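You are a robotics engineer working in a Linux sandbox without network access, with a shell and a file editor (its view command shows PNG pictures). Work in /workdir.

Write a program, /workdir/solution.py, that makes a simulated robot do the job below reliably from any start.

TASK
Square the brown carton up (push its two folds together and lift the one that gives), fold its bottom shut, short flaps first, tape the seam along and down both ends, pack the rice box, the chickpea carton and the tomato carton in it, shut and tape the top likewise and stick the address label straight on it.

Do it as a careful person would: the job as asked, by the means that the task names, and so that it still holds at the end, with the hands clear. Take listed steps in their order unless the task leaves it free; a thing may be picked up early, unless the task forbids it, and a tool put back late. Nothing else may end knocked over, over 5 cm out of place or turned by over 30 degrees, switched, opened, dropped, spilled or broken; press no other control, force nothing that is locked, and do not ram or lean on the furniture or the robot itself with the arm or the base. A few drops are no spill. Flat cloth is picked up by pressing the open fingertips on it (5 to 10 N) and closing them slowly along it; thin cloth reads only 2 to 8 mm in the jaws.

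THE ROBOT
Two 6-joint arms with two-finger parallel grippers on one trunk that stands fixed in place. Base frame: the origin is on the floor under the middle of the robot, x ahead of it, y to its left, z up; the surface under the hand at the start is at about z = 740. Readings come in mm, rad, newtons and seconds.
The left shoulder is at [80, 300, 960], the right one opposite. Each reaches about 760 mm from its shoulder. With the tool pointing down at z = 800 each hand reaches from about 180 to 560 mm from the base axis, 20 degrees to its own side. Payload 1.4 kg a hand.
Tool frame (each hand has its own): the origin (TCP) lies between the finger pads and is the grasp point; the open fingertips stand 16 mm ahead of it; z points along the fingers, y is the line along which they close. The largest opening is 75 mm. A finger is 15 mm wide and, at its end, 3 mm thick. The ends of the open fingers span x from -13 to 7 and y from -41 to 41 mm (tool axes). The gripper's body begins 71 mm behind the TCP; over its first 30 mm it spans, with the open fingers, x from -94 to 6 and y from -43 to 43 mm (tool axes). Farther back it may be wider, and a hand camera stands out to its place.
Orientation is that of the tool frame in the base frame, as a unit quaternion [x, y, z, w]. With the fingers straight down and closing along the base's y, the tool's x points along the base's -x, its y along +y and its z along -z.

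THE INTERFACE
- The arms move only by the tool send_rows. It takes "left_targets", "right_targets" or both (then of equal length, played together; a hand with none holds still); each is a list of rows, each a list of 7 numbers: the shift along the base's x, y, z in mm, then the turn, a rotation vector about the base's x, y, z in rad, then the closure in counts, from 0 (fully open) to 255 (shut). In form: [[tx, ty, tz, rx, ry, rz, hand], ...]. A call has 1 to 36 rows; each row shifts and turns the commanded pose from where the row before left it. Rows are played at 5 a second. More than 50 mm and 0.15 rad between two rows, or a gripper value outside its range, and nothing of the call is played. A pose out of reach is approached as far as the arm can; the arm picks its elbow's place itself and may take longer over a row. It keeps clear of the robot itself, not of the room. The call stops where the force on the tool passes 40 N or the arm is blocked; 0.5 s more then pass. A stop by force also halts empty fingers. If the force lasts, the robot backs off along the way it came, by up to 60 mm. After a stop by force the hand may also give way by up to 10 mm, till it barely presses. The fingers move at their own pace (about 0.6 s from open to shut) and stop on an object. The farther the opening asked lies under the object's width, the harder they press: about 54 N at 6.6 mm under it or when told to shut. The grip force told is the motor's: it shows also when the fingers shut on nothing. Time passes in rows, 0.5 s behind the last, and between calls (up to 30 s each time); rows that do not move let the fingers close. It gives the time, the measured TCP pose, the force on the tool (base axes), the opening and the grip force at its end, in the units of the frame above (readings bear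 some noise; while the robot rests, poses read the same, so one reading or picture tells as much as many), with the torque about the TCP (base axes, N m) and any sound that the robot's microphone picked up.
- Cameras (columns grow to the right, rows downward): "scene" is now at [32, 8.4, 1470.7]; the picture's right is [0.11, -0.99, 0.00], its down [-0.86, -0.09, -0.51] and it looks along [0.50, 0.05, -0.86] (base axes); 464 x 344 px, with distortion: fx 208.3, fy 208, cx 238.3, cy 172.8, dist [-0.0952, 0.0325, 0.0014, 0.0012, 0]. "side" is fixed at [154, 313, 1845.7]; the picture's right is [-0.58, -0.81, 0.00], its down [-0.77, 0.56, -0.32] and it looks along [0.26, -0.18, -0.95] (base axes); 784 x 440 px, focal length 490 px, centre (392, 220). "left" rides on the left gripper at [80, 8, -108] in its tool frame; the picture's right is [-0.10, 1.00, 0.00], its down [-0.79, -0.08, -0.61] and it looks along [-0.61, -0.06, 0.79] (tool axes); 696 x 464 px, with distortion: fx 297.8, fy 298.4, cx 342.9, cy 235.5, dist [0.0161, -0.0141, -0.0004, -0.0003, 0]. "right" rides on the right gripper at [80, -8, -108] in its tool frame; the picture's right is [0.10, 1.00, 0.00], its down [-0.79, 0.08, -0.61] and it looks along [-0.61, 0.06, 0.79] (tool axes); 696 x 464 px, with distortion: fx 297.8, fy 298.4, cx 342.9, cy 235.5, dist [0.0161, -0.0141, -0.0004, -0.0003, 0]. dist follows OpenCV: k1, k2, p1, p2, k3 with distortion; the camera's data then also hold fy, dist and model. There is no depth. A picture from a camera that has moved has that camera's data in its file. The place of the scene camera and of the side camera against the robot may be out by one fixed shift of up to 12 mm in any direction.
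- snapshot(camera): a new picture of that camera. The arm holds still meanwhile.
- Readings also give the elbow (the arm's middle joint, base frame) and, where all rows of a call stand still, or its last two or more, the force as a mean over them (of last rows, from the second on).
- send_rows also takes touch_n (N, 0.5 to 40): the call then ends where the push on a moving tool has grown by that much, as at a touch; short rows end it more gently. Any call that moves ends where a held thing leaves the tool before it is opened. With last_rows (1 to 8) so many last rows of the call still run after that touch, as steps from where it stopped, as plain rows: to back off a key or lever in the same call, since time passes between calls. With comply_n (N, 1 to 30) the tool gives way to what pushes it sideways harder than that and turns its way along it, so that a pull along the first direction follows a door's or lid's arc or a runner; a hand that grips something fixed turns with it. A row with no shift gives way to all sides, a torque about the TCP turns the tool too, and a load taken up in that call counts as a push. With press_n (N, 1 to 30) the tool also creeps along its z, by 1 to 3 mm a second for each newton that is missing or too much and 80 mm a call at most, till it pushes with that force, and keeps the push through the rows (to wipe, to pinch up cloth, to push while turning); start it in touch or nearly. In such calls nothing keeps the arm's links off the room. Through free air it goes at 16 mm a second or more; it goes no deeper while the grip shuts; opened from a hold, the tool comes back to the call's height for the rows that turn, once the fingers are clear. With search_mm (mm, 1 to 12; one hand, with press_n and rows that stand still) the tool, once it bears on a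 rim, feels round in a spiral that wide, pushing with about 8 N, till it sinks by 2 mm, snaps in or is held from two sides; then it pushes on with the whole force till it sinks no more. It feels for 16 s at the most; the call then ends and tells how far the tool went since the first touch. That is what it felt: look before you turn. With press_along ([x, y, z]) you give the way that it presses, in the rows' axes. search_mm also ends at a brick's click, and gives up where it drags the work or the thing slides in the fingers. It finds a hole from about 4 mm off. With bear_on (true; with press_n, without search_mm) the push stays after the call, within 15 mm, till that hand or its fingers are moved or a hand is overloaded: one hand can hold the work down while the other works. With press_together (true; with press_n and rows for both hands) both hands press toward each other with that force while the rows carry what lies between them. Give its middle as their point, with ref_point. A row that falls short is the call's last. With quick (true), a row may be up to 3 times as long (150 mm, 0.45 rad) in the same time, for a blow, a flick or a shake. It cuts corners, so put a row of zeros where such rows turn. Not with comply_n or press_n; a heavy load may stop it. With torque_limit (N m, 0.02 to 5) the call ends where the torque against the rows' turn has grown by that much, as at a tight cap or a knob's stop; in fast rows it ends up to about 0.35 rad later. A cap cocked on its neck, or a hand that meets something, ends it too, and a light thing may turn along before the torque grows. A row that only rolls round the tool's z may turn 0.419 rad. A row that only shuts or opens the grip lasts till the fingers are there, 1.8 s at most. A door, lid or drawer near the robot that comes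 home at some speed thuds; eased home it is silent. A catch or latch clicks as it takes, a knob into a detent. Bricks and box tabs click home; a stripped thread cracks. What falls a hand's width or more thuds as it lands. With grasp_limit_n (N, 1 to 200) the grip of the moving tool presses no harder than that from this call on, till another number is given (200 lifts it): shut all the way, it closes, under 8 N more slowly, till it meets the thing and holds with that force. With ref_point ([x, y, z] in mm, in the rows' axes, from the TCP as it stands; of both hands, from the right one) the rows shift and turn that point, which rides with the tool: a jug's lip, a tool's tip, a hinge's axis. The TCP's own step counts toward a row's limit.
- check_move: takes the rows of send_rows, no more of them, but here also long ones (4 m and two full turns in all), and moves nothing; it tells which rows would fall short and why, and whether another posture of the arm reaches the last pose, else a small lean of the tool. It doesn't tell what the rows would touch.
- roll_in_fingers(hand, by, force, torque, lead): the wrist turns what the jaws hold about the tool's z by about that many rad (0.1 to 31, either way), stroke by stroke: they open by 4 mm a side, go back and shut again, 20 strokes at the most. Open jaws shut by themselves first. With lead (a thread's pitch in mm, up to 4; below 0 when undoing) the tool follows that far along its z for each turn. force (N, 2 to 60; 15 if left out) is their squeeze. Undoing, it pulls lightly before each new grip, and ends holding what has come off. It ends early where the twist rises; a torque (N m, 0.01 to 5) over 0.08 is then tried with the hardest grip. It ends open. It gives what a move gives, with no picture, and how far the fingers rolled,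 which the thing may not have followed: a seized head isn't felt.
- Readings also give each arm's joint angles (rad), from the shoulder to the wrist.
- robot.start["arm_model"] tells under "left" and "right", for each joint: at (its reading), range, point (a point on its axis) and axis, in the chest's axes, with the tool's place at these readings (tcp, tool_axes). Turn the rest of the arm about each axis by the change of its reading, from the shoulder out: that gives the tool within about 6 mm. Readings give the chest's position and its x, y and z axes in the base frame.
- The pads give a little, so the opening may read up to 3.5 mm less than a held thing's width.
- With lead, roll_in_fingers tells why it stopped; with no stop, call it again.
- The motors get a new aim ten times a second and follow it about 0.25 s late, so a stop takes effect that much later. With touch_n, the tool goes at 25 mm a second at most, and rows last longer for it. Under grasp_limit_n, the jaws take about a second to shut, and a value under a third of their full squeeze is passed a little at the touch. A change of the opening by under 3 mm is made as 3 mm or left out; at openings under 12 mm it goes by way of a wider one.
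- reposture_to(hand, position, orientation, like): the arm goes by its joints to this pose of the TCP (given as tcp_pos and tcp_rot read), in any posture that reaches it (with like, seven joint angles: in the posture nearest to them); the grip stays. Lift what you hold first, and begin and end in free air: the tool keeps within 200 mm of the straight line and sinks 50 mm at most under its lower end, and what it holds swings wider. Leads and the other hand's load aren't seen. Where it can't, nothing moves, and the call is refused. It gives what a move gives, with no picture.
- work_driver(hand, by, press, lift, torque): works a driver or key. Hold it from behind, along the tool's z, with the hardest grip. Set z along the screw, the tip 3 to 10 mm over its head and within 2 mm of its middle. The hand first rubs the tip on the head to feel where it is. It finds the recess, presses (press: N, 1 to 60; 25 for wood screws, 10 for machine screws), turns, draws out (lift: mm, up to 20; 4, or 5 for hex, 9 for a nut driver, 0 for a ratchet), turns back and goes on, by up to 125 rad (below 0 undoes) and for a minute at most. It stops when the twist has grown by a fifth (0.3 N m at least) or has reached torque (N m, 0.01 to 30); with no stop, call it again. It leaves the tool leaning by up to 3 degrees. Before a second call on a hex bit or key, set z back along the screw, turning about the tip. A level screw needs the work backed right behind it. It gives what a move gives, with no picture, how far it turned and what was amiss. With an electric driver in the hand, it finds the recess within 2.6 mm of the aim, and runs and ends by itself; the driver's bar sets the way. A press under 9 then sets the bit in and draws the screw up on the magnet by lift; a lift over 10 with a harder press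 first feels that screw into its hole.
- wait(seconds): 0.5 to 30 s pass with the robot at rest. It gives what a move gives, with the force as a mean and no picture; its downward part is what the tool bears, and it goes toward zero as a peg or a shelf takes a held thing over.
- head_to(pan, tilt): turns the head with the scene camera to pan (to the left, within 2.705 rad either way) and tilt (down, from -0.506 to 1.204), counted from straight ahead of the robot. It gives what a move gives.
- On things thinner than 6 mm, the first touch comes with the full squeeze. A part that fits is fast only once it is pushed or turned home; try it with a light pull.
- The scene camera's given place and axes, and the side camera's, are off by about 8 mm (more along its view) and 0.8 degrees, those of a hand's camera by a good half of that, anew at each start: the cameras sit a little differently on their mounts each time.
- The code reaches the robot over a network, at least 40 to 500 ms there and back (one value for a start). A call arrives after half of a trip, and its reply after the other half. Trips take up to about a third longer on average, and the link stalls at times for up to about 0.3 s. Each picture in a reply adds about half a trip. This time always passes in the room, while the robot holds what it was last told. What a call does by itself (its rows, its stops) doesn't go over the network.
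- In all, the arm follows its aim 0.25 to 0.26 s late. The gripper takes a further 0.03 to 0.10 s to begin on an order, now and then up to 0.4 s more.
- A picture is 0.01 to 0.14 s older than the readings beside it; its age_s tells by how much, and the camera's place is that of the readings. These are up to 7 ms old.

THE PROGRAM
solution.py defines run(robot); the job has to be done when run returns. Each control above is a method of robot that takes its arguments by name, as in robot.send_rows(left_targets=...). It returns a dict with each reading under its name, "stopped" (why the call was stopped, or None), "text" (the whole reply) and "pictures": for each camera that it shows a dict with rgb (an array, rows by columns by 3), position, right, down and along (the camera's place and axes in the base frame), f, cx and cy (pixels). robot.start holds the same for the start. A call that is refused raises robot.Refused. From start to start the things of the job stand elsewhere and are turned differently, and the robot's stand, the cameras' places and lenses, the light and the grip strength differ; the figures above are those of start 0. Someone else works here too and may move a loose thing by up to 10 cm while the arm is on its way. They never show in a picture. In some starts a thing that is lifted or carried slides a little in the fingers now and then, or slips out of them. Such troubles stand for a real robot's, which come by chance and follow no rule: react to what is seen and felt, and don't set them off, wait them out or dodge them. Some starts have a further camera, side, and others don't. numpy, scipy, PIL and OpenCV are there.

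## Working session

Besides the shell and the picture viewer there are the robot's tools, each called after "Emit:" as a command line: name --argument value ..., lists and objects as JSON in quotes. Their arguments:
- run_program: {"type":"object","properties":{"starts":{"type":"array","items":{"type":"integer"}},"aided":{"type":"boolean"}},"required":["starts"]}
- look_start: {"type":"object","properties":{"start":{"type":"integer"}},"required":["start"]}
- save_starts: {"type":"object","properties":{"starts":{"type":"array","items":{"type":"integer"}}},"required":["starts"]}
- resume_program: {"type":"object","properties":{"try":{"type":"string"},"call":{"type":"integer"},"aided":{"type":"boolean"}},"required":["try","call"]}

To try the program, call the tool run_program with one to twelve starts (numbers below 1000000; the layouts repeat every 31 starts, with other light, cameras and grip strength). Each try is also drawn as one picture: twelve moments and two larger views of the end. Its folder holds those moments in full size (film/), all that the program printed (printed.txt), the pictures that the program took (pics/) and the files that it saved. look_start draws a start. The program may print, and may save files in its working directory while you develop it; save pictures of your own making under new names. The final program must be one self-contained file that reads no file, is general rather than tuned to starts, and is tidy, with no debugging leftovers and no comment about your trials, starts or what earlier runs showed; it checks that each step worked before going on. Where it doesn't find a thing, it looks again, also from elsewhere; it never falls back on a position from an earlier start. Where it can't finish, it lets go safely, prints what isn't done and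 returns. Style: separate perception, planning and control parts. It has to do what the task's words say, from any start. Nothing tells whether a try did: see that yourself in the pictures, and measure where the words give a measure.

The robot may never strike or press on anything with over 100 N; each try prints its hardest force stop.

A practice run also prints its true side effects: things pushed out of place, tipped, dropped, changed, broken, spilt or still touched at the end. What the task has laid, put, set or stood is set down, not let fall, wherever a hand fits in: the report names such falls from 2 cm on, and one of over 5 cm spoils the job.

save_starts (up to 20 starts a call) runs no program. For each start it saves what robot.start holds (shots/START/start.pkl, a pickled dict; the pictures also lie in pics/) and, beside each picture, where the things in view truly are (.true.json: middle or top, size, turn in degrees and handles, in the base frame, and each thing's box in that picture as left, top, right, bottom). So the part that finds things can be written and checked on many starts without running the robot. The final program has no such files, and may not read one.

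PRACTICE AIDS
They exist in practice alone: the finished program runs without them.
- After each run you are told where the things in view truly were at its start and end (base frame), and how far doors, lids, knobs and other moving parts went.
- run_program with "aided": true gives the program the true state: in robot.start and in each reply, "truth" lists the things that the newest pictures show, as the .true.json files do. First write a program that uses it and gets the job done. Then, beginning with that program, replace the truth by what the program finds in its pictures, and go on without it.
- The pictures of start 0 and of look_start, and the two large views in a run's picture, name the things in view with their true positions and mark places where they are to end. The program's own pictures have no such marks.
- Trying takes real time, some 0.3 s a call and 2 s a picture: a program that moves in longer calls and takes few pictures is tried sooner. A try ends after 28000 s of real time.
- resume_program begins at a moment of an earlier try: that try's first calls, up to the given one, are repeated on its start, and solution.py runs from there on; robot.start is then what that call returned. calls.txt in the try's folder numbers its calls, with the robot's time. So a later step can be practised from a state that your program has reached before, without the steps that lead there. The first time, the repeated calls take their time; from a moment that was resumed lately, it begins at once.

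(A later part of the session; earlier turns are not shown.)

```bash
cd /workdir; ls; wc src/*; cat e.py; cat mk.sh; cat src/00_base.py src/05_camera.py
```

```text
__pycache__
dev.py
dry.py
dryall.sh
e.py
e1.py
e_full.py
e_gun.py
ed.py
exp_head.py
kin.py
lg.sh
lib.py
mk.sh
ov.sh
pics
plib.py
ptest.py
rl.sh
runs
shots
show.py
solution.py
src
src_old
src_v2
src_v3
src_v4
src_v5
start0
t1.py
t10.py
t11.py
t12.py
t13.py
t14.py
t15.py
t16.py
t17.py
t18.py
t19.py
t2.py
t20.py
t21.py
t22.py
t23.py
t24.py
t25.py
t26.py
t27.py
t28.py
t29.py
t3.py
t30.py
t31.py
t32.py
t33.py
t34.py
t35.py
t36.py
t37.py
t38.py
t39.py
t4.py
t40.py
t41.py
t42.py
t43.py
t44.py
t45.py
t46.py
t47.py
t48.py
t49.py
t5.py
t6.py
t60.py
t61.py
t62.py
t63.py
t64.py
t7.py
t8.py
t9.py
tools_mont.py
v
   133    715   4866 src/00_base.py
   174   1248   9765 src/05_camera.py
   138    827   6104 src/10_shapes.py
   166   1182   8895 src/12_things.py
   292   1925  15281 src/14_eyes.py
   625   3913  30904 src/15_plans.py
   165    912   7802 src/20_control.py
   677   3095  31219 src/30_job.py
    16     61    535 src/40_run.py
  2386  13878 115371 total
def exp(robot):
    steps(Job(robot), tries=1 if DRY else 3)
#!/bin/bash
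cd /workdir; cat src/*.py dev.py e.py > solution.py; python3 -m py_compile solution.py
import contextlib
import copy
import itertools

import cv2
import numpy as np
from scipy.sparse.csgraph import dijkstra
from scipy.spatial.transform import Rotation as Rot

HANDS = ("left", "right")
SIDE = {"left": 1.0, "right": -1.0}
EX, EY, EZ = np.eye(3)
TABLE = 740.0
TIP = np.array([1.0, 0.0, 16.0])  # the fingertips in the tool frame


class Failure(Exception):
    """A step that could not be finished."""


class Dropped(Failure):
    """What a hand held has left it."""


def vec(*a):
    return np.array(a, float)


def unit(v):
    v = np.asarray(v, float)
    return v / np.linalg.norm(v)


def turn(axis, deg):
    """Rotation matrix about an axis."""
    return Rot.from_rotvec(unit(axis) * np.radians(deg)).as_matrix()


def frame(z, y):
    """Tool orientation with the fingers along z, closing as nearly as can be along y."""
    z = unit(z)
    y = unit(np.asarray(y, float) - z * np.dot(y, z))
    return np.column_stack([np.cross(y, z), y, z])


def frame_zx(z, x):
    """Tool orientation with the fingers along z and the camera's side towards x."""
    return frame(z, np.cross(z, x))


def rotvec(R):
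    return Rot.from_matrix(R).as_rotvec()


def pose_of(x):
    """A pose from a shift in mm and a rotation vector in degrees."""
    return np.asarray(x[:3], float), Rot.from_rotvec(np.radians(x[3:6])).as_matrix()


def wrap(deg, period=360.0):
    return (deg + period / 2) % period - period / 2


class ArmModel:
    """Closed-form kinematics of one arm, elbow up."""
    RANGE = np.array([[-2.583, 2.583], [-1.536, 2.059], [0.035, 3.054],
                      [-1.536, 1.536], [0.035, 3.107], [-2.059, 2.059]])
    UPPER, FORE, BEND = 264.0, float(np.hypot(245.0, 60.0)), float(np.arctan2(60.0, 245.0))
    SPRING = np.array([330.0, 330.0, 330.0, 13.5, 13.3, 9.5])  # N m per rad

    def __init__(self, hand):
        self.base = vec(60.0, 300.0 * SIDE[hand], 960.0)

    def solve(self, p, R):
        """Joint angles, and the least distance to a joint's end (rad; below 0: out of reach)."""
        x, z = R[:, 0], R[:, 2]
        wrist = p - 166.3 * z - 44.0 * x
        d = wrist - self.base
        q1 = np.arctan2(d[1], d[0])
        r, t = vec(np.cos(q1), np.sin(q1), 0), vec(-np.sin(q1), np.cos(q1), 0)
        pitch = np.arctan2(z @ r, z[2]) % (2 * np.pi)
        a = np.sin(pitch) * r + np.cos(pitch) * EZ
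        q5 = np.pi / 2 + np.arcsin(np.clip(z @ t, -1, 1))
        x0 = np.cos(pitch) * r - np.sin(pitch) * EZ
        q6 = np.arctan2(-x0 @ R[:, 1], x0 @ x)
        j4 = wrist - 74.0 * a
        shoulder = self.base + 20.0 * r
        e = j4 - shoulder
        dist = np.linalg.norm(e)
        c = (dist ** 2 - self.UPPER ** 2 - self.FORE ** 2) / (2 * self.UPPER * self.FORE)
        bend = np.arccos(np.clip(c, -1, 1))
        q2 = np.arctan2(e @ r, e[2]) - np.arctan2(self.FORE * np.sin(bend), self.UPPER + self.FORE * np.cos(bend))
        q3 = bend + self.BEND
        q = vec(q1, q2, q3, pitch - q2 - q3, q5, q6)
        margin = min(np.min(q - self.RANGE[:, 0]), np.min(self.RANGE[:, 1] - q),
                     (self.UPPER + self.FORE - 3 - dist) / 100.0)
        return q, margin

    def margin(self, p, R):
        return self.solve(p, R)[1]

    def links(self, q):
        """Tool position and orientation, elbow, fourth joint and wrist at joint angles (any leading shape)."""
        q = np.moveaxis(np.asarray(q, float), -1, 0)[..., None]
        r, t = np.cos(q[0]) * EX + np.sin(q[0]) * EY, np.cos(q[0]) * EY - np.sin(q[0]) * EX
        along = lambda angle: np.sin(angle) * r + np.cos(angle) * EZ
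        elbow = self.base + 20 * r + self.UPPER * along(q[1])
        j4 = elbow + self.FORE * along(q[1] + q[2] - self.BEND)
        a, b = along(q[1] + q[2] + q[3]), along(q[1] + q[2] + q[3] + np.pi / 2)
        wrist = j4 + 74 * a
        z, c = np.sin(q[4]) * a - np.cos(q[4]) * t, np.cos(q[4]) * a + np.sin(q[4]) * t
        x, y = np.cos(q[5]) * b + np.sin(q[5]) * c, np.cos(q[5]) * c - np.sin(q[5]) * b
        return wrist + 166.3 * z + 44 * x, np.stack([x, y, z], -1), elbow, j4, wrist

    def place(self, q):
        """The tool pose at these joint angles."""
        return self.links(q)[:2]

    def joints(self, pose):
        return np.clip(self.solve(*pose[:2])[0], self.RANGE[:, 0], self.RANGE[:, 1])

    def pushing(self, p, R, loads):
        """The pose to command so that the soft arm, at (p, R), exerts forces at points of the tool frame."""
        if not loads:
            return p, R
        q = self.solve(p, R)[0]
        ps, Rs = self.place(q + np.vstack([np.zeros(6), np.eye(6) * 1e-5]))
        torque = np.zeros(6)
        for force, local in loads:
            points = ps + Rs @ np.asarray(local, float)
            torque += (points[1:] - points[0]) @ force / 1e-2
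        p1, R1 = self.place(q + torque / self.SPRING)
        return p + p1 - ps[0], R1 @ Rs[0].T @ R


# ---------------------------------------------------------------- perception: pictures and outlines

class View:
    """One picture, freed of its distortion, with its camera's place. error: how the camera truly sits on its mount."""

    def __init__(self, pic, zoom, error=np.zeros(6)):
        lens = np.array([[pic["f"], 0, pic["cx"]], [0, pic.get("fy", pic["f"]), pic["cy"]], [0, 0, 1.0]])
        self.size = tuple(int(n * zoom * 1.1) for n in pic["rgb"].shape[1::-1])
        self.focal, self.middle = pic["f"] * zoom, np.array(self.size) / 2
        ideal = np.array([[self.focal, 0, self.middle[0]], [0, self.focal, self.middle[1]], [0, 0, 1.0]])
        maps = cv2.initUndistortRectifyMap(lens, np.array(pic.get("dist", np.zeros(5)), float), None, ideal, self.size, cv2.CV_32FC1)
        self.rgb = cv2.remap(pic["rgb"].astype(np.float32), *maps, cv2.INTER_LINEAR, borderMode=cv2.BORDER_REPLICATE)
        self.inside = cv2.remap(np.ones(pic["rgb"].shape[:2], np.float32), *maps, cv2.INTER_LINEAR) > 0.99
        self.told = np.array(pic["position"], float), Rot.from_matrix(
            np.column_stack([pic["right"], pic["down"], pic["along"]])).as_matrix()
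        self.origin, self.axes = compose(self.told, pose_of(error))

    def project(self, points):
        """Pixels of base-frame points (any leading shape)."""
        c = (np.asarray(points, float) - self.origin) @ self.axes
        return c[..., :2] / np.maximum(c[..., 2:], 10.0) * self.focal + self.middle

    def pixels(self):
        return np.dstack(np.meshgrid(*map(np.arange, self.size)))

    def on_level(self, pixels, height):
        """Where the pixels' rays come to that height."""
        d = (np.asarray(pixels, float) - self.middle) / self.focal @ self.axes.T[:2] + self.axes[:, 2]
        return self.origin + d * (height - self.origin[2]) / d[..., 2:]

    def sample(self, image, points):
        return lookup(image, self.project(points))

    def mask(self, solids):
        """1 where these solids show; each is given by the points of its convex hull."""
        mask = np.zeros(self.size[::-1], np.uint8)
        for solid in solids:
            cv2.fillConvexPoly(mask, cv2.convexHull(np.round(self.project(solid) * 8).astype(np.int32)), 1, shift=3)
        return mask

    def covered(self, spheres, margin):
        """Where these spheres may show."""
        mask, depths = np.zeros(self.size[::-1], np.uint8), (spheres[:, :3] - self.origin) @ self.axes[:, 2]
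        for pixel, radius, depth in zip(self.project(spheres[:, :3]), spheres[:, 3] + margin, depths):
            if depth > 30:
                slant = np.hypot(1, np.linalg.norm(pixel - self.middle) / self.focal)
                cv2.circle(mask, tuple(int(x) for x in pixel), int(radius / depth * self.focal * min(slant, 1.5)), 1, -1)
        return mask > 0


def lookup(image, pixels):
    pixels = np.asarray(pixels, np.float32)
    return cv2.remap(image, pixels[..., 0], pixels[..., 1], cv2.INTER_LINEAR)


def grid(origin, row_step, column_step, rows, columns):
    r, c = np.mgrid[:rows, :columns]
    return np.asarray(origin, float) + r[..., None] * row_step + c[..., None] * column_step


def outline(view, solids):
    """Points along the outline of some solids, as weights of their corners, and the outward normals in the picture."""
    pixels, ends = view.project(np.vstack(solids)), np.cumsum([0] + [len(solid) for solid in solids])
    weights, normals = [], []
    for first, last in zip(ends, ends[1:]):
        hull = first + cv2.convexHull(pixels[first:last].astype(np.float32), returnPoints=False)[:, 0]
        for i, j in zip(hull, np.roll(hull, -1)):
            d = pixels[j] - pixels[i]
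            count = int(np.clip(np.linalg.norm(d) / 3, 1, 60))
            share = (np.arange(count) + 0.5) / count
            weights.append(np.zeros((count, len(pixels))))
            weights[-1][:, i], weights[-1][:, j] = 1 - share, share
            normals += [vec(d[1], -d[0]) / (np.linalg.norm(d) + 1e-9)] * count
    weights, normals = np.vstack(weights), np.array(normals)
    beside = view.project(weights @ np.vstack(solids)) + 1.8 * normals
    free = lookup(view.mask(solids).astype(np.float32), beside[None])[0] < 0.5
    return weights[free], normals[free]


def snap(view, evidence, shape, guess, leeway, reach):
    """Fits the outline of shape(parameters), a list of solids, to where the evidence drops, within reach pixels.
    leeway: how far each parameter may be off. Gives the parameters and the share of the visible outline that was found."""
    guess, leeway, known = np.array(guess, float), np.array(leeway, float), (evidence != 0).astype(np.float32)
    x, found = guess.copy(), 0.0
    for span in (reach, (reach + 3) / 2, 3, 3):
        weights, normals = outline(view, shape(x))
        points = lambda p: view.project(weights @ np.vstack(shape(p)))
        at, offsets = points(x), np.arange(-span - 3, span + 3.1, 0.5)
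        lines = at[:, None] + normals[:, None] * offsets[:, None]
        sums, seen = np.cumsum(lookup(evidence, lines), 1), np.cumsum(lookup(known, lines), 1)
        seen, offsets = seen[:, 10:-2] - seen[:, 2:-10] > 7.5, offsets[6:-6] + 0.25
        steps = (2 * sums[:, 6:-6] - sums[:, :-12] - sums[:, 12:]) / 12 * seen
        peak = np.argmax(steps * (1 - 0.3 * (offsets / span) ** 2), 1)
        height = steps[np.arange(len(at)), peak]
        near = np.maximum(steps - 0.7 * height[:, None], 0) * (np.abs(offsets - offsets[peak, None]) < 2.1)
        wanted, strength = near @ offsets / (near.sum(1) + 1e-9), np.clip(height * 4 - 0.6, 0, 1)
        slopes = np.column_stack([np.sum((points(x + step) - at) * normals, 1) * 100 for step in np.diag(leeway / 100)])
        trust = strength
        for scale in np.geomspace(span, max(span / 4, 1.2), 6):
            move = np.linalg.solve(slopes.T * trust @ slopes + 2 * np.eye(len(x)), slopes.T * trust @ wanted - 2 * (x - guess) / leeway)
            trust = strength / (1 + ((wanted - slopes @ move) / scale) ** 2) ** 2
        visible = max(np.sum(seen[:, len(offsets) // 2]), len(at) / 3)
        x, found = x + move * leeway, np.sum(strength * (np.abs(wanted - slopes @ move) < 1.5)) / visible
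    return x, found


def slide(view, layers, reach):
    """layers: pairs of evidence and solids, each hiding those before it. Finds the shift of up to reach pixels at which
    they cover most evidence; gives the sum of that, its mean over the pixels that bear any, and the shift on the table."""
    masks = [view.mask(solids) for _, solids in layers]
    u, v, width, height = cv2.boundingRect(np.bitwise_or.reduce(masks))
    if not width:
        return -np.inf, -1.0, np.zeros(2)
    hidden, total, known = np.zeros((height, width), np.float32), 0, 0
    for (evidence, _), mask in zip(layers[::-1], masks[::-1]):
        shown = mask[v:v + height, u:u + width] * (1 - hidden)
        hidden += shown
        around = np.pad(evidence, reach)[v:v + height + 2 * reach, u:u + width + 2 * reach]
        total = total + cv2.matchTemplate(around, shown, cv2.TM_CCORR)
        known = known + cv2.matchTemplate((around != 0).astype(np.float32), shown, cv2.TM_CCORR)
    _, score, _, at = cv2.minMaxLoc(total)
    middle = np.vstack(layers[-1][1]).mean(0)
    shift = view.on_level(view.project(middle) + at - reach, middle[2]) - middle
    return score, score / max(known[at[::-1]], hidden.sum() / 2), shift[:2]


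def search(view, look, guesses, reach):
    """Slides look(parameters), a list of layers, from each guess; the first two parameters are a place on the table.
    Gives the best sum of evidence, its mean and the parameters."""
    found = []
    for guess in guesses:
        x = np.array(guess, float)
        for span in (reach, 6):
            score, mean, shift = slide(view, look(x), span)
            x[:2] += shift
        found.append((score, mean, x))
    return max(found, key=lambda result: result[0])


def disc(centre, radius, axes=np.eye(3), length=0.0):
    """The corners of a round plate or cylinder about the third axis."""
    rim = [(radius * np.cos(a), radius * np.sin(a), z) for a in np.arange(16) * np.pi / 8 for z in {-length / 2, length / 2}]
    return centre + np.array(rim) @ axes.T


class Colours:
    """Evidence for each colour in a view: from -1 (another colour) to 1, and 0 where nothing can be told."""

    def __init__(self, view, hidden, grey):
        """grey: how the grey table shows to this camera."""
        r, g, b = np.moveaxis(view.rgb / grey, -1, 0)
        total = r + b + 0.08
        red, yellow = (r - g) / total, (g - b) / total
        warm = red + yellow
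        tests = {"card": [(warm - 0.14) / 0.14],
                 "grey": [(0.14 - warm) / 0.1],
                 "red": [(red - 0.26) / 0.12, (red - 2 * yellow) / 0.15],
                 "orange": [(warm - 0.4 + 0.5 * np.maximum(r - 1.25, 0)) / 0.08, (2 * yellow - red) / 0.1, (1.5 * red - yellow) / 0.08],
                 "yellow": [(yellow - 0.13) / 0.08, (yellow - 1.6 * red - 0.02) / 0.06],
                 "white": [(b - 1.15) / 0.35],
                 "dark": [(0.72 - r) / 0.25]}
        self.known = view.inside & ~hidden
        self.tests = tests

    def __getitem__(self, colour):
        return (np.clip(np.min(self.tests[colour], 0) + 1e-6, -1, 1) * self.known).astype(np.float32)

    def filled(self, colour, gaps, rim=0):
        """The same with print of up to so many pixels filled in, and the white within rim pixels of the colour counted in."""
        image = np.where(self.known, self[colour], -1)
        image = np.maximum(image, np.minimum(cv2.dilate(image, np.ones((2 * rim + 1,) * 2)), self["white"]))
        return (cv2.morphologyEx(image, cv2.MORPH_CLOSE, np.ones((gaps | 1,) * 2)) * self.known).astype(np.float32)
```

```bash
cd /workdir; cat src/10_shapes.py src/12_things.py
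```

```text
# ---------------------------------------------------------------- planning: shapes and clearance

class Box:
    """An oriented box; axes is a rotation matrix or a heading in degrees."""

    def __init__(self, centre, size, axes=0.0):
        self.centre, self.half = np.array(centre, float), np.array(size, float) / 2
        self.axes = turn(EZ, axes) if np.isscalar(axes) else axes

    @property
    def pose(self):
        return self.centre, self.axes

    def distance(self, points):
        d = np.abs((points - self.centre) @ self.axes) - self.half
        return np.linalg.norm(np.maximum(d, 0), axis=-1) + np.minimum(d.max(-1), 0)

    def corners(self):
        return self.centre + (np.array(list(itertools.product((-1, 1), repeat=3))) * self.half) @ self.axes.T

    def moved(self, pose):
        """This box, given in the frame of a pose, in the base frame."""
        return Box(pose[0] + pose[1] @ self.centre, 2 * self.half, pose[1] @ self.axes)

    def spheres(self):
        """Rows of centre and radius that fill the box."""
        r = np.clip(self.half.min(), 10, 22)
        spans = [np.linspace(-max(h - r, 0), max(h - r, 0), int(np.ceil(h / r))) for h in self.half]
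        centres = self.centre + np.array(list(itertools.product(*spans))) @ self.axes.T
        return np.column_stack([centres, np.full(len(centres), r * 1.1)])


def compose(pose, local):
    return pose[0] + pose[1] @ local[0], pose[1] @ local[1]


def inverse(pose):
    return -pose[1].T @ pose[0], pose[1].T


def raised(pose, height):
    return pose[0] + EZ * height, pose[1]


def tool_at(R, point, local=TIP):
    """The tool pose that puts a point of the tool frame at a point of the base frame."""
    return np.asarray(point, float) - R @ np.asarray(local, float), R


def heading(direction):
    return np.degrees(np.arctan2(direction[1], direction[0]))


# Spheres (x, y, z, radius) in the tool frame; a finger's y counts outward from its pad.
FINGER = np.array([[1, 1.5, 14, 2], [-7, 2, 8, 2.5], [1, 4, 2, 5], [-15, 3, -3, 4], [-2, 7, -12, 8],
                   [-22, 6, -14, 7], [-5, 11, -28, 11], [-26, 11, -30, 11], [-46, 9, -33, 10], [-66, 9, -43, 10],
                   [-84, 9, -47, 9], [-6, 13, -45, 12], [-30, 13, -46, 12], [-55, 13, -48, 11]], float)
PALM = np.array([[x, y, -65, 13] for x in (-7, -32, -56, -81) for y in (-30, 0, 30)]
                + [[-44, 0, z, 29] for z in (-95, -120, -145, -166)] + [[-80, 0, -88, 17]]
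                + [[x, 0, -116, 9] for x in (0, 20, 40, 60)] + [[85, 0, -113, 19]], float)
NOTHING = np.zeros((0, 4))
ARM = {h: ArmModel(h) for h in HANDS}


def arm_spheres(hand, q, opening, held=NOTHING):
    """Spheres that fill a hand, what it holds, its wrist and forearm, at joint angles (any leading shape)."""
    p, R, elbow, j4, wrist = ARM[hand].links(q)
    outer = FINGER + vec(0, opening / 2, 0, 0)
    local = np.vstack([outer, outer * vec(1, -1, 1, 1), PALM, held])
    across = np.cross(EZ, wrist - ARM[hand].base)
    back = np.cross((wrist - j4) / 74, across / np.linalg.norm(across, axis=-1, keepdims=True))
    links = [wrist + 45 * back, wrist + 68 * back, (wrist + j4) / 2 + 35 * back] + \
            [j4 + (elbow - j4) * k for k in np.linspace(0, 1, 6)]
    centres = np.concatenate([p[..., None, :] + local[:, :3] @ np.swapaxes(R, -1, -2), np.stack(links, -2)], -2)
    radii = np.concatenate([local[:, 3], [33, 33, 30, 42, 42, 42, 42, 45, 48]])
    return np.concatenate([centres, np.broadcast_to(radii[:, None], centres.shape[:-1] + (1,))], -1)


def spheres_at(hand, poses, opening, held=NOTHING):
    return arm_spheres(hand, [ARM[hand].joints(pose) for pose in poses], opening, held)


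def reach(hand, poses):
    """The least joint margin over these poses."""
    return min(ARM[hand].margin(*pose[:2]) for pose in poses)


def clearance(spheres, boxes):
    return min([np.min(b.distance(spheres[..., :3]) - spheres[..., 3]) for b in boxes] + [1e3])


def gap_between(one, other):
    """Least gap between two sets of spheres, for each leading index."""
    d = np.linalg.norm(one[..., :, None, :3] - other[..., None, :, :3], axis=-1)
    return np.min(d - one[..., :, None, 3] - other[..., None, :, 3], axis=(-1, -2))


def route(hand, start, end, opening, held, boxes, other, room=40.0):
    """Joint angles from start to end that keep clear of the boxes and of the other arm's spheres."""
    def gaps(q):
        s = arm_spheres(hand, q, opening, held)
        return np.stack([np.min(b.distance(s[..., :3]) - s[..., 3], -1) for b in boxes] + [gap_between(s, other)], -1)

    def line(a, b):
        return np.linspace(a, b, int(np.abs(b - a).max() / 0.07) + 2)

    limits, ends = ARM[hand].RANGE, np.array([start, end])
    at_ends = gaps(ends) - 2

    def free(q):
        away = np.abs(q[:, None] - ends).max(-1)[..., None] * 60
        return np.all(gaps(q) >= np.minimum(room, np.min(at_ends + away, 1)), -1)

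    if free(line(start, end)).all():
        return line(start, end)[1:]
    rng = np.random.default_rng(0)
    around = start + (end - start) * rng.choice([0, 0.5, 1], (420, 1))
    nodes = around + rng.normal(size=(420, 6)) * vec(0.6, 0.6, 0.6, 1, 0.7, 0.7) * rng.uniform(0.1, 1, (420, 1))
    nodes = np.clip(nodes, limits[:, 0] + 0.12, limits[:, 1] - 0.12)
    nodes = np.vstack([ends, nodes[free(nodes)]])
    cost = np.linalg.norm((nodes[:, None] - nodes) * vec(1, 1, 1, 0.6, 0.5, 0.3), axis=-1) ** 1.2 + 0.15
    passed = set()
    for _ in range(600):
        before, path = dijkstra(cost, indices=1, return_predecessors=True)[1], [0]
        if before[0] < 0:
            break
        while path[-1] != 1:
            path.append(before[path[-1]])
        for edge in zip(path, path[1:]):
            if edge not in passed and not free(line(nodes[edge[0]], nodes[edge[1]])).all():
                cost[edge] = cost[edge[::-1]] = 0
                break
            passed.add(edge)
        else:
            return np.vstack([line(nodes[i], nodes[j])[1:] for i, j in zip(path, path[1:])])
    return route(hand, start, end, opening, held, boxes, other, room - 15) if room > 20 else None


# ---------------------------------------------------------------- planning: the things of the job

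RICE, CHICKPEA, TOMATO, GUN, FEEDER = "rice box", "chickpea carton", "tomato carton", "tape gun", "label feeder"
ITEMS = {RICE: (135, 56, 40), CHICKPEA: (125, 56, 42), TOMATO: (95, 54, 38)}
HAND_FOR = {RICE: "left", CHICKPEA: "left", TOMATO: "right", GUN: "right"}

# The gun's frame, as it lies: x to its nose, z up, the origin in the middle of its outline.
GUN_PARTS = [Box((-89, -17, 0), (128, 26, 36)), Box((36, 7.5, 0), (104, 104, 58)), Box((112, -30, 0), (82, 62, 58))]
GUN_HEIGHT, GUN_WEIGHT, GUN_MASS_CENTRE = 29.0, 4.4, vec(20, 0, 0)
ROLLER, ROLLER_RADIUS = vec(141.5, -50.5, 0), 12.0

# The feeder in the frame of the label that lies on it: y away from the label's free end.
LABEL = (76.0, 114.0)
FEEDER_HEIGHT = 75.0
FEEDER_PARTS = [Box((0, 26, -37.5), (120, 118, 75)), Box((0, 0, 0), LABEL + (3,))]


class Carton:
    """The carton's measures and where it is. Its frame: x along the seams, y from its top to its bottom."""
    LENGTH, WIDTH, BOARD, FLAP = 240.0, 170.0, 3.5, 85.0
    SHORT_HINGE, LONG_HINGE, END = 47.0, 50.5, 123.5

    SPREAD, CREASED, BENT, FOLDED = -38.0, 92.0, 40.0, 50.0  # the angles to which flaps spring back

    def __init__(self, xy, psi, tip=0.0, flat=False, shut=0, short=0.0, long=(0.0, 0.0), skew=0.0):
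        """psi: heading of its x. tip: 0 on its side, 90 bottom up, 270 upright. shut: how many of its ends are taped.
        short, long: how far the upper flaps are folded in, of the long ones the near one first.
        skew: how far the end walls lean to the right while it lies on its side."""
        self.psi, self.tip, self.flat, self.shut, self.short, self.long = psi, tip, flat, shut, short, long
        self.may_lean = tip == 0 and not flat
        self.skew = skew * self.may_lean
        self.folded = min(long) > 0
        self.left = turn(EZ, psi)[:, 0]
        self.ahead = np.cross(self.left, EZ)
        self.axes = turn(EZ, psi) @ turn(EX, tip)
        flaps = [self.BOARD / 2 if shut > k else 68.0 if self.folded and shut == k else self.FLAP for k in (0, 1)]
        bottom, top = self.LONG_HINGE + vec(*flaps)
        if flat:
            self.local = Box((-self.WIDTH / 2, 0, 0), (self.LENGTH + self.WIDTH, bottom + top, 14))
        else:
            self.local = Box((0, (bottom - top) / 2, 0),
                             (self.LENGTH + 2 * self.BOARD, bottom + top, self.WIDTH + 2 * self.BOARD))
        self.centre = vec(xy[0], xy[1], TABLE - np.min(self.local.corners() @ self.axes[2]))
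        self.pose = self.centre, self.axes
        self.box = self.local.moved(self.pose)
        self.rim = self.centre[2] + self.LONG_HINGE + self.BOARD / 2  # the upper face when it stands shut

    def but(self, **changes):
        return Carton(**{**dict(xy=self.centre, psi=self.psi, tip=self.tip, flat=self.flat, shut=self.shut,
                                short=self.short, long=self.long, skew=self.skew), **changes})

    def taped(self):
        return self.but(shut=1 if self.tip == 90 else 2, short=0.0, long=(0.0, 0.0))

    def untaped(self):
        return self.but(shut=0 if self.tip == 90 else 1, short=self.CREASED, long=(self.FOLDED,) * 2)

    def with_long_flap(self, away, angle):
        return self.but(long=(self.long[0], angle) if away > 0 else (angle, self.long[1]))

    def distance(self, other):
        """How far a corner lies at most from that of the carton in another place."""
        return np.linalg.norm(self.box.corners() - other.box.corners(), axis=1).max()

    def point(self, left, ahead, height):
        """A point by its offsets from the carton's middle and its height in the base frame."""
        return self.centre * vec(1, 1, 0) + self.left * left + self.ahead * ahead + EZ * height

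    def offsets(self, point):
        """How far a point lies to the left of the middle of the upper face, ahead of it and over it."""
        d = point - self.point(0, 0, self.rim)
        return vec(d @ self.left, d @ self.ahead, d[2])

    def parts(self):
        overhang = Box(self.box.centre - self.left * self.overhang(self.WIDTH), 2 * self.box.half, self.box.axes)
        return [self.box] + [overhang] * self.may_lean + [self.short_flap(side, self.short) for side in (1, -1) if self.short < 0]

    def overhang(self, height):
        return max(height * np.sin(np.radians(self.skew)), 0.0)

    def solids(self):
        """The corners of its convex parts."""
        if self.flat:
            return [Box(self.point(-self.WIDTH / 2, 0, TABLE + 4), (2 * self.local.half[0] + 3, 2 * self.local.half[1], 8), self.psi).corners()]
        if (self.tip, self.shut) in ((90, 0), (270, 1)):
            flaps = [self.short_flap(side, self.short) for side in (1, -1)] + list(map(self.long_flap, (-1, 1), self.long))
            return [part.corners() for part in [self.body()] + flaps]
        corners = self.box.corners()
        return [corners + (corners[:, 2:] - TABLE) * (turn(self.ahead, self.skew) @ EZ - EZ)]

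    def body(self):
        """All of the standing carton that is below its upper flaps."""
        height = self.rim - TABLE
        return Box(self.point(0, 0, TABLE + height / 2), 2 * self.local.half * vec(1, 0, 0) + vec(0, self.WIDTH + 7, height), self.psi)

    def inside(self):
        return Box(self.point(0, 0, TABLE + 30), (self.LENGTH, self.WIDTH, 50), self.psi)

    def on_long_flap(self, away, angle, along, out):
        """A point of the upper far (away = 1) or near (away = -1) long flap when that is folded in by the angle."""
        up = EZ * np.cos(np.radians(angle)) - self.ahead * away * np.sin(np.radians(angle))
        return self.point(along, away * self.WIDTH / 2, self.rim - self.BOARD / 2) + up * out

    def on_short_flap(self, side, angle, across, out):
        """A point of the upper left (side = 1) or right (side = -1) short flap when that is folded in by the angle."""
        up = EZ * np.cos(np.radians(angle)) - self.left * side * np.sin(np.radians(angle))
        return self.point(side * self.LENGTH / 2, across, self.rim - 1.5 * self.BOARD) + up * out

    def short_flap(self, side, angle):
        return Box(self.on_short_flap(side, angle, 0, self.FLAP / 2), (self.BOARD, self.WIDTH, self.FLAP),
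                   turn(self.ahead, side * angle) @ turn(EZ, self.psi))

    def shell(self):
        """The walls and the flaps of the open carton."""
        height = 2 * self.LONG_HINGE
        return [part for k in (1, -1) for part in (
            Box(self.point(0, k * (self.WIDTH + self.BOARD) / 2, self.centre[2] + self.FLAP / 2),
                (self.LENGTH, self.BOARD, height + self.FLAP), self.psi),
            Box(self.point(k * (self.LENGTH + self.BOARD) / 2, 0, self.centre[2]), (self.BOARD, self.WIDTH, height), self.psi),
            self.short_flap(k, self.short))]

    def long_flap(self, away, angle):
        return Box(self.on_long_flap(away, angle, 0, self.FLAP / 2), (self.LENGTH, self.BOARD, self.FLAP),
                   turn(self.left, -away * angle) @ turn(EZ, self.psi))


class Room:
    """Where everything is believed to be."""
    FIXED = [Box((800, 0, TABLE - 100), (1200, 2400, 200)), Box((0, 0, 850), (320, 830, 84)),
             Box((0, 0, 1200), (70, 70, 700)), Box((60, 300, 930), (110, 110, 130)), Box((60, -300, 930), (110, 110, 130))]

    def __init__(self):
        self.poses = {}
        self.sizes = dict(ITEMS)  # length, width and height as each item lies
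        self.carton = None
        self.edge = 250.0  # the table's front

    def imagined(self, carton, *without):
        """The room as it would be with that carton and without the named things."""
        room = copy.copy(self)
        room.carton, room.poses = carton, {name: pose for name, pose in self.poses.items() if name not in without}
        return room

    @property
    def carton_in_way(self):
        return self.carton is not None and not self.carton.flat

    def parts(self, name):
        return {GUN: GUN_PARTS, FEEDER: FEEDER_PARTS}.get(name) or [Box((0, 0, 0), self.sizes[name])]

    def boxes(self, *without):
        """The obstacles but for the named ones."""
        found = [part.moved(pose) for name, pose in self.poses.items() if name not in without for part in self.parts(name)]
        if "carton" not in without:
            found += self.carton.parts() if self.carton else [Box((600, 0, TABLE), (800, 1600, 160))]
        back = Box((self.edge + 600, -50, TABLE + 200), (400, 560, 400))
        return found + [back] + self.FIXED[("table" in without):]

    def lay_on_side(self, name):
        length, width, height = self.sizes[name]
        self.sizes[name], self.poses[name] = (length, height, width), raised(self.poses[name], (width - height) / 2)

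    def spheres(self, name, pose):
        return np.vstack([part.moved(pose).spheres() for part in self.parts(name)])
```

```bash
cd /workdir; cat src/14_eyes.py
```

```text
# ---------------------------------------------------------------- perception: finding the things

# The cameras are checked on the robot itself: on its top, and on the end of a finger (tool frame, y from its pad).
PLATFORM = Box((45, 0, 892), (224, 816, 0)).corners()[::2]
FINGER_END = np.array([(5.4, 0, 16), (-2.7, 0, 16), (5.4, 2.6, 16), (-26, 0, -10), (6, 7.6, -10), (6, 0, -10)])
COLOUR_OF = {RICE: "orange", CHICKPEA: "yellow", TOMATO: "red"}
STRIPE = 9.0  # an item's face is pale along one edge


def appearance(name, pose, size):
    """Pairs of a colour and the solids that show it, each hiding those before it; the last is the sharpest."""
    def box(centre, measures):
        return Box(centre, measures).moved(pose).corners()

    if name == GUN:
        roll = compose(pose, (GUN_PARTS[1].centre, np.eye(3)))
        return [("orange", [disc(roll[0], 55, roll[1], 48)]),
                ("red", [box((-89, -16.7, 0), (128, 23, 34)), disc(roll[0] + 26 * roll[1][:, 2], 37, roll[1])])]
    if name == FEEDER:
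        return [("dark", [box((0, 26, -39), (106, 108, 72))]), ("white", [box((0, 0, 0), LABEL + (0,))[::2]])]
    return [(COLOUR_OF[name], [box((0, 0, 0), size)])]


def layers_of(name, pose, size, evidence):
    """The same with the evidence for each colour; an item also has to stand out from what is around it."""
    layers = [(evidence[colour], solids) for colour, solids in appearance(name, pose, size)]
    if name in ITEMS:
        return [(-layers[0][0], [Box((0, 0, 0), size + vec(44, 44, 0)).moved(pose).corners()])] + layers
    return layers


def evidence_for(name, colours, rim):
    if name in ITEMS:
        return {COLOUR_OF[name]: colours.filled(COLOUR_OF[name], rim, rim)}
    if name == FEEDER:
        return {"dark": colours["dark"], "white": colours.filled("white", rim + 3)}
    return {colour: colours.filled(colour, 3) for colour in ("orange", "red")}


def placed(x):
    """A pose from x, y, heading and height, and from two tilts if they are given."""
    return vec(x[0], x[1], x[3]), turn(EZ, x[2]) @ pose_of([0, 0, 0, *x[4:], 0, 0, 0])[1]


def parameters(pose):
    return vec(pose[0][0], pose[0][1], heading(pose[1][:, 0]), pose[0][2])


class Eyes:
    """Looks with the head's camera and the hands' ones, and tells the room what it finds."""
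    TILT = 1.1

    def __init__(self, hands, room):
        self.hands, self.room = hands, room
        self.mounts, self.greys, self.pan = {}, {}, None
        self.brown = None  # where the scene camera sees the carton's colour without the carton

    def scene(self, pan=0.0):
        if pan != self.pan:
            self.hands.robot.head_to(pan=pan, tilt=self.TILT)
            self.count()  # DEV
            self.pan = pan
        picture = self.hands.picture("scene")
        if "scene" not in self.mounts:
            self.check_head(View(picture, 1.0))
        view = View(picture, 1.0, self.mounts["scene"])
        return view, Colours(view, view.covered(self.arms(), 10), self.greys["scene"])

    def hand_view(self, hand):
        view = View(self.hands.picture(hand), 0.6, self.mounts[hand])
        return view, Colours(view, self.behind_fingers(view, hand), self.greys[hand])

    def behind_fingers(self, view, hand):
        return view.covered(self.hands.spheres(hand)[:2 * len(FINGER) + 12], 1)

    def arms(self):
        """Spheres that fill both arms down to their feet."""
        found = []
        for hand in HANDS:
            spheres, base = self.hands.spheres(hand), np.append(ARM[hand].base, 45)
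            found += [spheres, np.linspace(spheres[-1], base, 6)[1:], base + np.outer((-40, 70), (0, 0, 1, 0))]
        return np.vstack(found)

    # ---- the first look

    def survey(self):
        self.mounts.pop("scene", None)
        view, colours = self.scene()
        self.room.edge = self.table_edge(view, colours)
        self.room.carton = self.flat_carton(view, colours)
        self.room.poses.clear()
        for name in (GUN, FEEDER, *ITEMS):
            self.find(name, (view, colours))
        things = self.room.carton.solids() + [solid for name in self.room.poses for solid in self.solids(name)]
        before_table = view.on_level(view.pixels(), TABLE)[..., 0] < self.room.edge + 6
        brown = (colours["card"] > -0.2) & colours.known & (cv2.dilate(view.mask(things), np.ones((9, 9))) == 0)
        self.brown = before_table | (cv2.dilate(brown.astype(np.uint8), np.ones((3, 3))) > 0)

    def check_head(self, view):
        warm, hidden = view.rgb @ vec(1.5, 0, -1), view.covered(self.arms(), 0) | ~view.inside
        evidence = (1.7 - warm / np.median(warm[~hidden & (view.mask([PLATFORM]) > 0)])) * ~hidden
        self.calibrate("scene", view, hidden, evidence, [PLATFORM], (7, 7, 10, 0.6, 0.6, 0.6))

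    def check_hand(self, hand):
        view, (p, R) = View(self.hands.picture(hand), 0.6), self.hands.pose(hand)
        ends = [(FINGER_END + EY * self.hands.opening(hand) / 2) * vec(1, side, 1) @ R.T + p for side in (1, -1)]
        self.calibrate(hand, view, self.behind_fingers(view, hand) | ~view.inside, -1.2 * np.log(view.rgb.sum(2) + 20),
                       ends, (4, 4, 5, 0.45, 0.45, 0.45))

    def calibrate(self, camera, view, hidden, evidence, solids, leeway):
        """Finds how a camera sits on its mount, and how it shows the grey table."""
        def shown(error):
            p, R = compose(compose(view.told, inverse(pose_of(error))), inverse(view.told))
            return [solid @ R.T + p for solid in solids]

        mount, found = snap(view, evidence.astype(np.float32), shown, np.zeros(6), leeway, 13)
        print('   mount', camera, mount, round(found, 2))  # DEV
        pixels = view.rgb[(view.mask([Box((520, 0, TABLE), (300, 900, 0)).corners()]) > 0) & ~hidden]
        warm = (pixels[:, 0] - pixels[:, 2]) / (pixels[:, 0] + pixels[:, 2] + 10)
        pixels = pixels[warm < np.percentile(warm, 10) + 0.08]
        self.greys[camera] = np.median(pixels[pixels[:, 1] > 0.7 * np.median(pixels[:, 1])], 0)
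        self.mounts[camera] = mount if found > 0.25 else np.zeros(6)

    @staticmethod
    def table_edge(view, colours):
        share = np.mean(view.sample(colours["grey"], grid((206, -400, TABLE), 2 * EX, 4 * EY, 140, 200)) > 0, 1)
        return 206.0 + 2 * np.argmax(np.minimum(share[:-12], share[12:]) > 0.15)

    def flat_carton(self, view, colours):
        card, grey = colours["card"], colours["grey"]

        def look(x):
            carton = Carton(x[:2], x[2], flat=True)
            return [(grey, [Box(carton.box.centre, 2 * carton.box.half + (50, 50, 0), x[2]).corners()]), (card, carton.solids())]

        _, mean, x = search(view, look, [(450, 80, psi) for psi in range(50, 135, 8)], 70)
        x, found = snap(view, card, lambda x: look(x)[1][1], x, (20, 20, 5), 7)
        print('   flat carton', x, round(mean, 2), round(found, 2))  # DEV
        if mean < 0.4 or found < 0.35:
            raise Failure("the flat carton is not to be seen")
        return Carton(x[:2], x[2], flat=True)

    # ---- loose things

    def solids(self, name):
        return [solid for _, solids in appearance(name, self.room.poses[name], self.room.sizes.get(name)) for solid in solids]

    def find(self, name, sight=None):
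        """Looks for a thing all over the table; the head turns if it does not show straight ahead."""
        for pan in (0.0, 0.6, -0.6):
            if self.locate(name, *(sight if sight and not pan else self.scene(pan))):
                return
        raise Failure("the %s is not to be seen" % name)

    def locate(self, name, view, colours):
        room, size = self.room, self.room.sizes.get(name)
        height = TABLE + (GUN_HEIGHT if name == GUN else FEEDER_HEIGHT if name == FEEDER else size[2] / 2)
        others = [solid for other in (GUN, FEEDER) if other != name and other in room.poses for solid in self.solids(other)]
        free = (view.mask(others + (room.carton.solids() if room.carton_in_way else [])) == 0) \
            & (np.abs(view.on_level(view.pixels(), height)[..., 0] - room.edge - 250) < 310)
        evidence = {colour: image * free for colour, image in evidence_for(name, colours, 2).items()}

        def look(x):
            return layers_of(name, placed(x), size, evidence)

        turns = range(-175, 180 if name == GUN else 0, 10)
        x = search(view, look, [(450, y, yaw, height) for y in (-450, 0, 450) for yaw in turns], 90)[2]
        _, mean, x = search(view, look, [x + vec(0, 0, yaw, 0) for yaw in range(-12, 13, 3)], 6)
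        x, _ = snap(view, look(x)[-1][0], lambda x: look(x)[-1][1], x, (10, 10, 4, 0.01), 3)
        self.told(name, x, mean, size)  # DEV
        if mean < {GUN: 0.3, FEEDER: 0.45}.get(name, 0.55):
            return False
        if name in ITEMS and name in room.poses:
            before = heading(room.poses[name][1][:, 0])
            x[2] = before + wrap(x[2] - before, 180)
        room.poses[name] = placed(x)
        return True

    def close_up(self, hand, name):
        """A thing's pose as the hand's readings would have it, or None if it is not about where it was thought to be."""
        view, colours = self.hand_view(hand)
        size, evidence, guess = self.room.sizes.get(name), evidence_for(name, colours, 10), parameters(self.room.poses[name])
        _, mean, x = search(view, lambda x: layers_of(name, placed(x), size, evidence),
                            [guess + vec(0, 0, yaw, 0) for yaw in (-12, -6, 0, 6, 12)], 40)
        if name in ITEMS:
            size, evidence = size - STRIPE * EY, {COLOUR_OF[name]: colours.filled(COLOUR_OF[name], 5)}
        evidence = layers_of(name, placed(x), size, evidence)[-1][0]

        def solids(x):
            return appearance(name, placed(x), size)[-1][1]

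        x, found = snap(view, evidence, solids, np.append(x, (0, 0)), (12, 12, 6, 2 if name == GUN else 6, 1.5, 1.5), 15)
        p, R = placed(x)
        if name in ITEMS:
            pale = [np.median(view.sample(view.rgb, grid(p + R @ (size * vec(-0.3, side / 2, 0.5) + side * 3 * EY), R[:, 0] * 2,
                                                          R[:, 1] * side, 30, 4))[..., 2]) for side in (1, -1)]
            p = p + R[:, 1] * STRIPE / 2 * np.sign(pale[0] - pale[1])
        self.told(name, np.concatenate([p[:2], x[2:]]), mean, found)  # DEV
        if mean < 0.3 or found < 0.3 or np.linalg.norm(x[:2] - guess[:2]) > 35:
            return None
        return p, turn(EZ, x[2])

    def share(self, hand, colour, solid):
        """How much of a solid shows a colour to a hand's camera."""
        view, colours = self.hand_view(hand)
        return np.sum((colours.filled(colour, 5) > 0) * view.mask([solid])) / max(view.mask([solid]).sum(), 1)

    # ---- the carton

    def card(self, view, colours):
        things = view.mask([solid for name in self.room.poses for solid in self.solids(name)])
        return colours["card"] * (~self.brown & (things == 0))

    def fit_carton(self, view, evidence, carton, reach=45, again=2):
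        """The carton where it shows best near its expected place: the evidence for it, whether it is plain, and the carton."""
        def at(x):
            return carton.but(xy=x[:2], psi=x[2], skew=x[3])

        def solids(x):
            return at(x).solids()

        skews = (8, 22) if carton.may_lean else (0,)
        guesses = [(*carton.centre[:2], carton.psi + yaw * reach / 45, skew) for yaw in (0, -9, 9, -20, 20) for skew in skews]
        x = search(view, lambda x: [(evidence, solids(x))], guesses, reach)[2]
        x, found = snap(view, evidence, solids, x, (10, 10, 4, 15), 6)
        score, mean, _ = slide(view, [(evidence, solids(x))], 0)
        self.told_carton(at(x), x, score, mean, found)  # DEV
        if abs(x[2] - carton.psi) > 14 and again:
            return self.fit_carton(view, evidence, at(x), reach, again - 1)
        return score, mean > 0.45 and found > 0.35, at(x)

    def find_carton(self, *states):
        """Finds the carton in the likeliest of these states. Gives the number of that one, or None if it does not show."""
        view, colours = self.scene()
        evidence = self.card(view, colours)
        fits = [self.fit_carton(view, evidence, state) for state in states or [self.room.carton]]
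        best = int(np.argmax([score for score, _, _ in fits]))
        if not fits[best][1]:
            return None
        self.room.carton = fits[best][2]
        return best

    def carton_moved(self):
        """Whether the carton, which the arms may hide in part, is clearly elsewhere than it was seen before."""
        view, colours = self.scene()
        evidence, before = self.card(view, colours), self.room.carton
        there = self.fit_carton(view, evidence, before, 0)
        score, _, now = self.fit_carton(view, evidence, before)
        return now.distance(before) > 14 and (score > there[0] + 0.05 * abs(score) or there[1] and there[2].distance(before) > 14)

    def find_roller(self, carton, centre):
        """How far ahead of the seam the gun's roller is, by the black end that it turns to the camera."""
        view = self.scene()[0]

        def arc(radius, angles):
            return [(carton.left * np.sin(a) - EZ * np.cos(a)) * radius - carton.ahead * 25 for a in np.radians(angles)]

        places = grid(centre - carton.left * 18 - carton.ahead * 30, carton.left * 1.5, carton.ahead * 1.5, 25, 41)
        light = np.log(view.rgb[..., 0] + 8)
        black, beside = ([view.sample(light, places + d) for d in points] for points in (
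            arc(6, (-70, -25, 25, 70)), arc(21, (-60, -30, 0, 30, 60))))
        contrast = cv2.GaussianBlur(np.mean(beside, 0) - np.mean(black, 0), (5, 5), 0) * (1 - 0.25 * np.linspace(-1, 1, 41) ** 2)
        best = np.unravel_index(np.argmax(contrast), contrast.shape)
        self.told_roller(carton, places[best], contrast[best])  # DEV
        return carton.offsets(places[best])[1] if contrast[best] > 0.5 else None

    def taped_share(self):
        """How much of the upper seam has tape on both its sides."""
        view, c = self.scene()[0], self.room.carton
        r, _, b = np.moveaxis(view.sample(view.rgb, grid(c.point(-108, -60, c.rim), c.left * 4, c.ahead * 3, 55, 41))
                              / self.greys["scene"], -1, 0)
        warm = (r - b) / (r + b + 0.08)
        share = np.mean(warm[:, 17:24].mean(1) > np.median(warm[:, [0, 1, 39, 40]]) + 0.13)
        print('   taped', round(share, 2))  # DEV
        return share

    def find_label(self):
        """The label's offsets on the carton's top and its angle to the seam, or None if it is not there."""
        view, colours = self.scene()
        c, white = self.room.carton, colours.filled("white", 5)

        def solids(x):
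            return appearance(FEEDER, placed([*x, c.rim]), None)[-1][1]

        white = np.where(view.mask(c.solids()) > 0, white, -1).astype(np.float32)
        _, mean, x = search(view, lambda x: [(white, solids(x))], [(*c.centre[:2], c.psi + yaw) for yaw in range(0, 180, 10)], 30)
        x, _ = snap(view, white, solids, x, (10, 10, 6), 3)
        found = np.append(c.offsets(np.append(x[:2], 0))[:2], wrap(x[2] - c.psi - 90, 180))
        print('   label', found, round(mean, 2))  # DEV
        return found if mean > 0.4 else None
```

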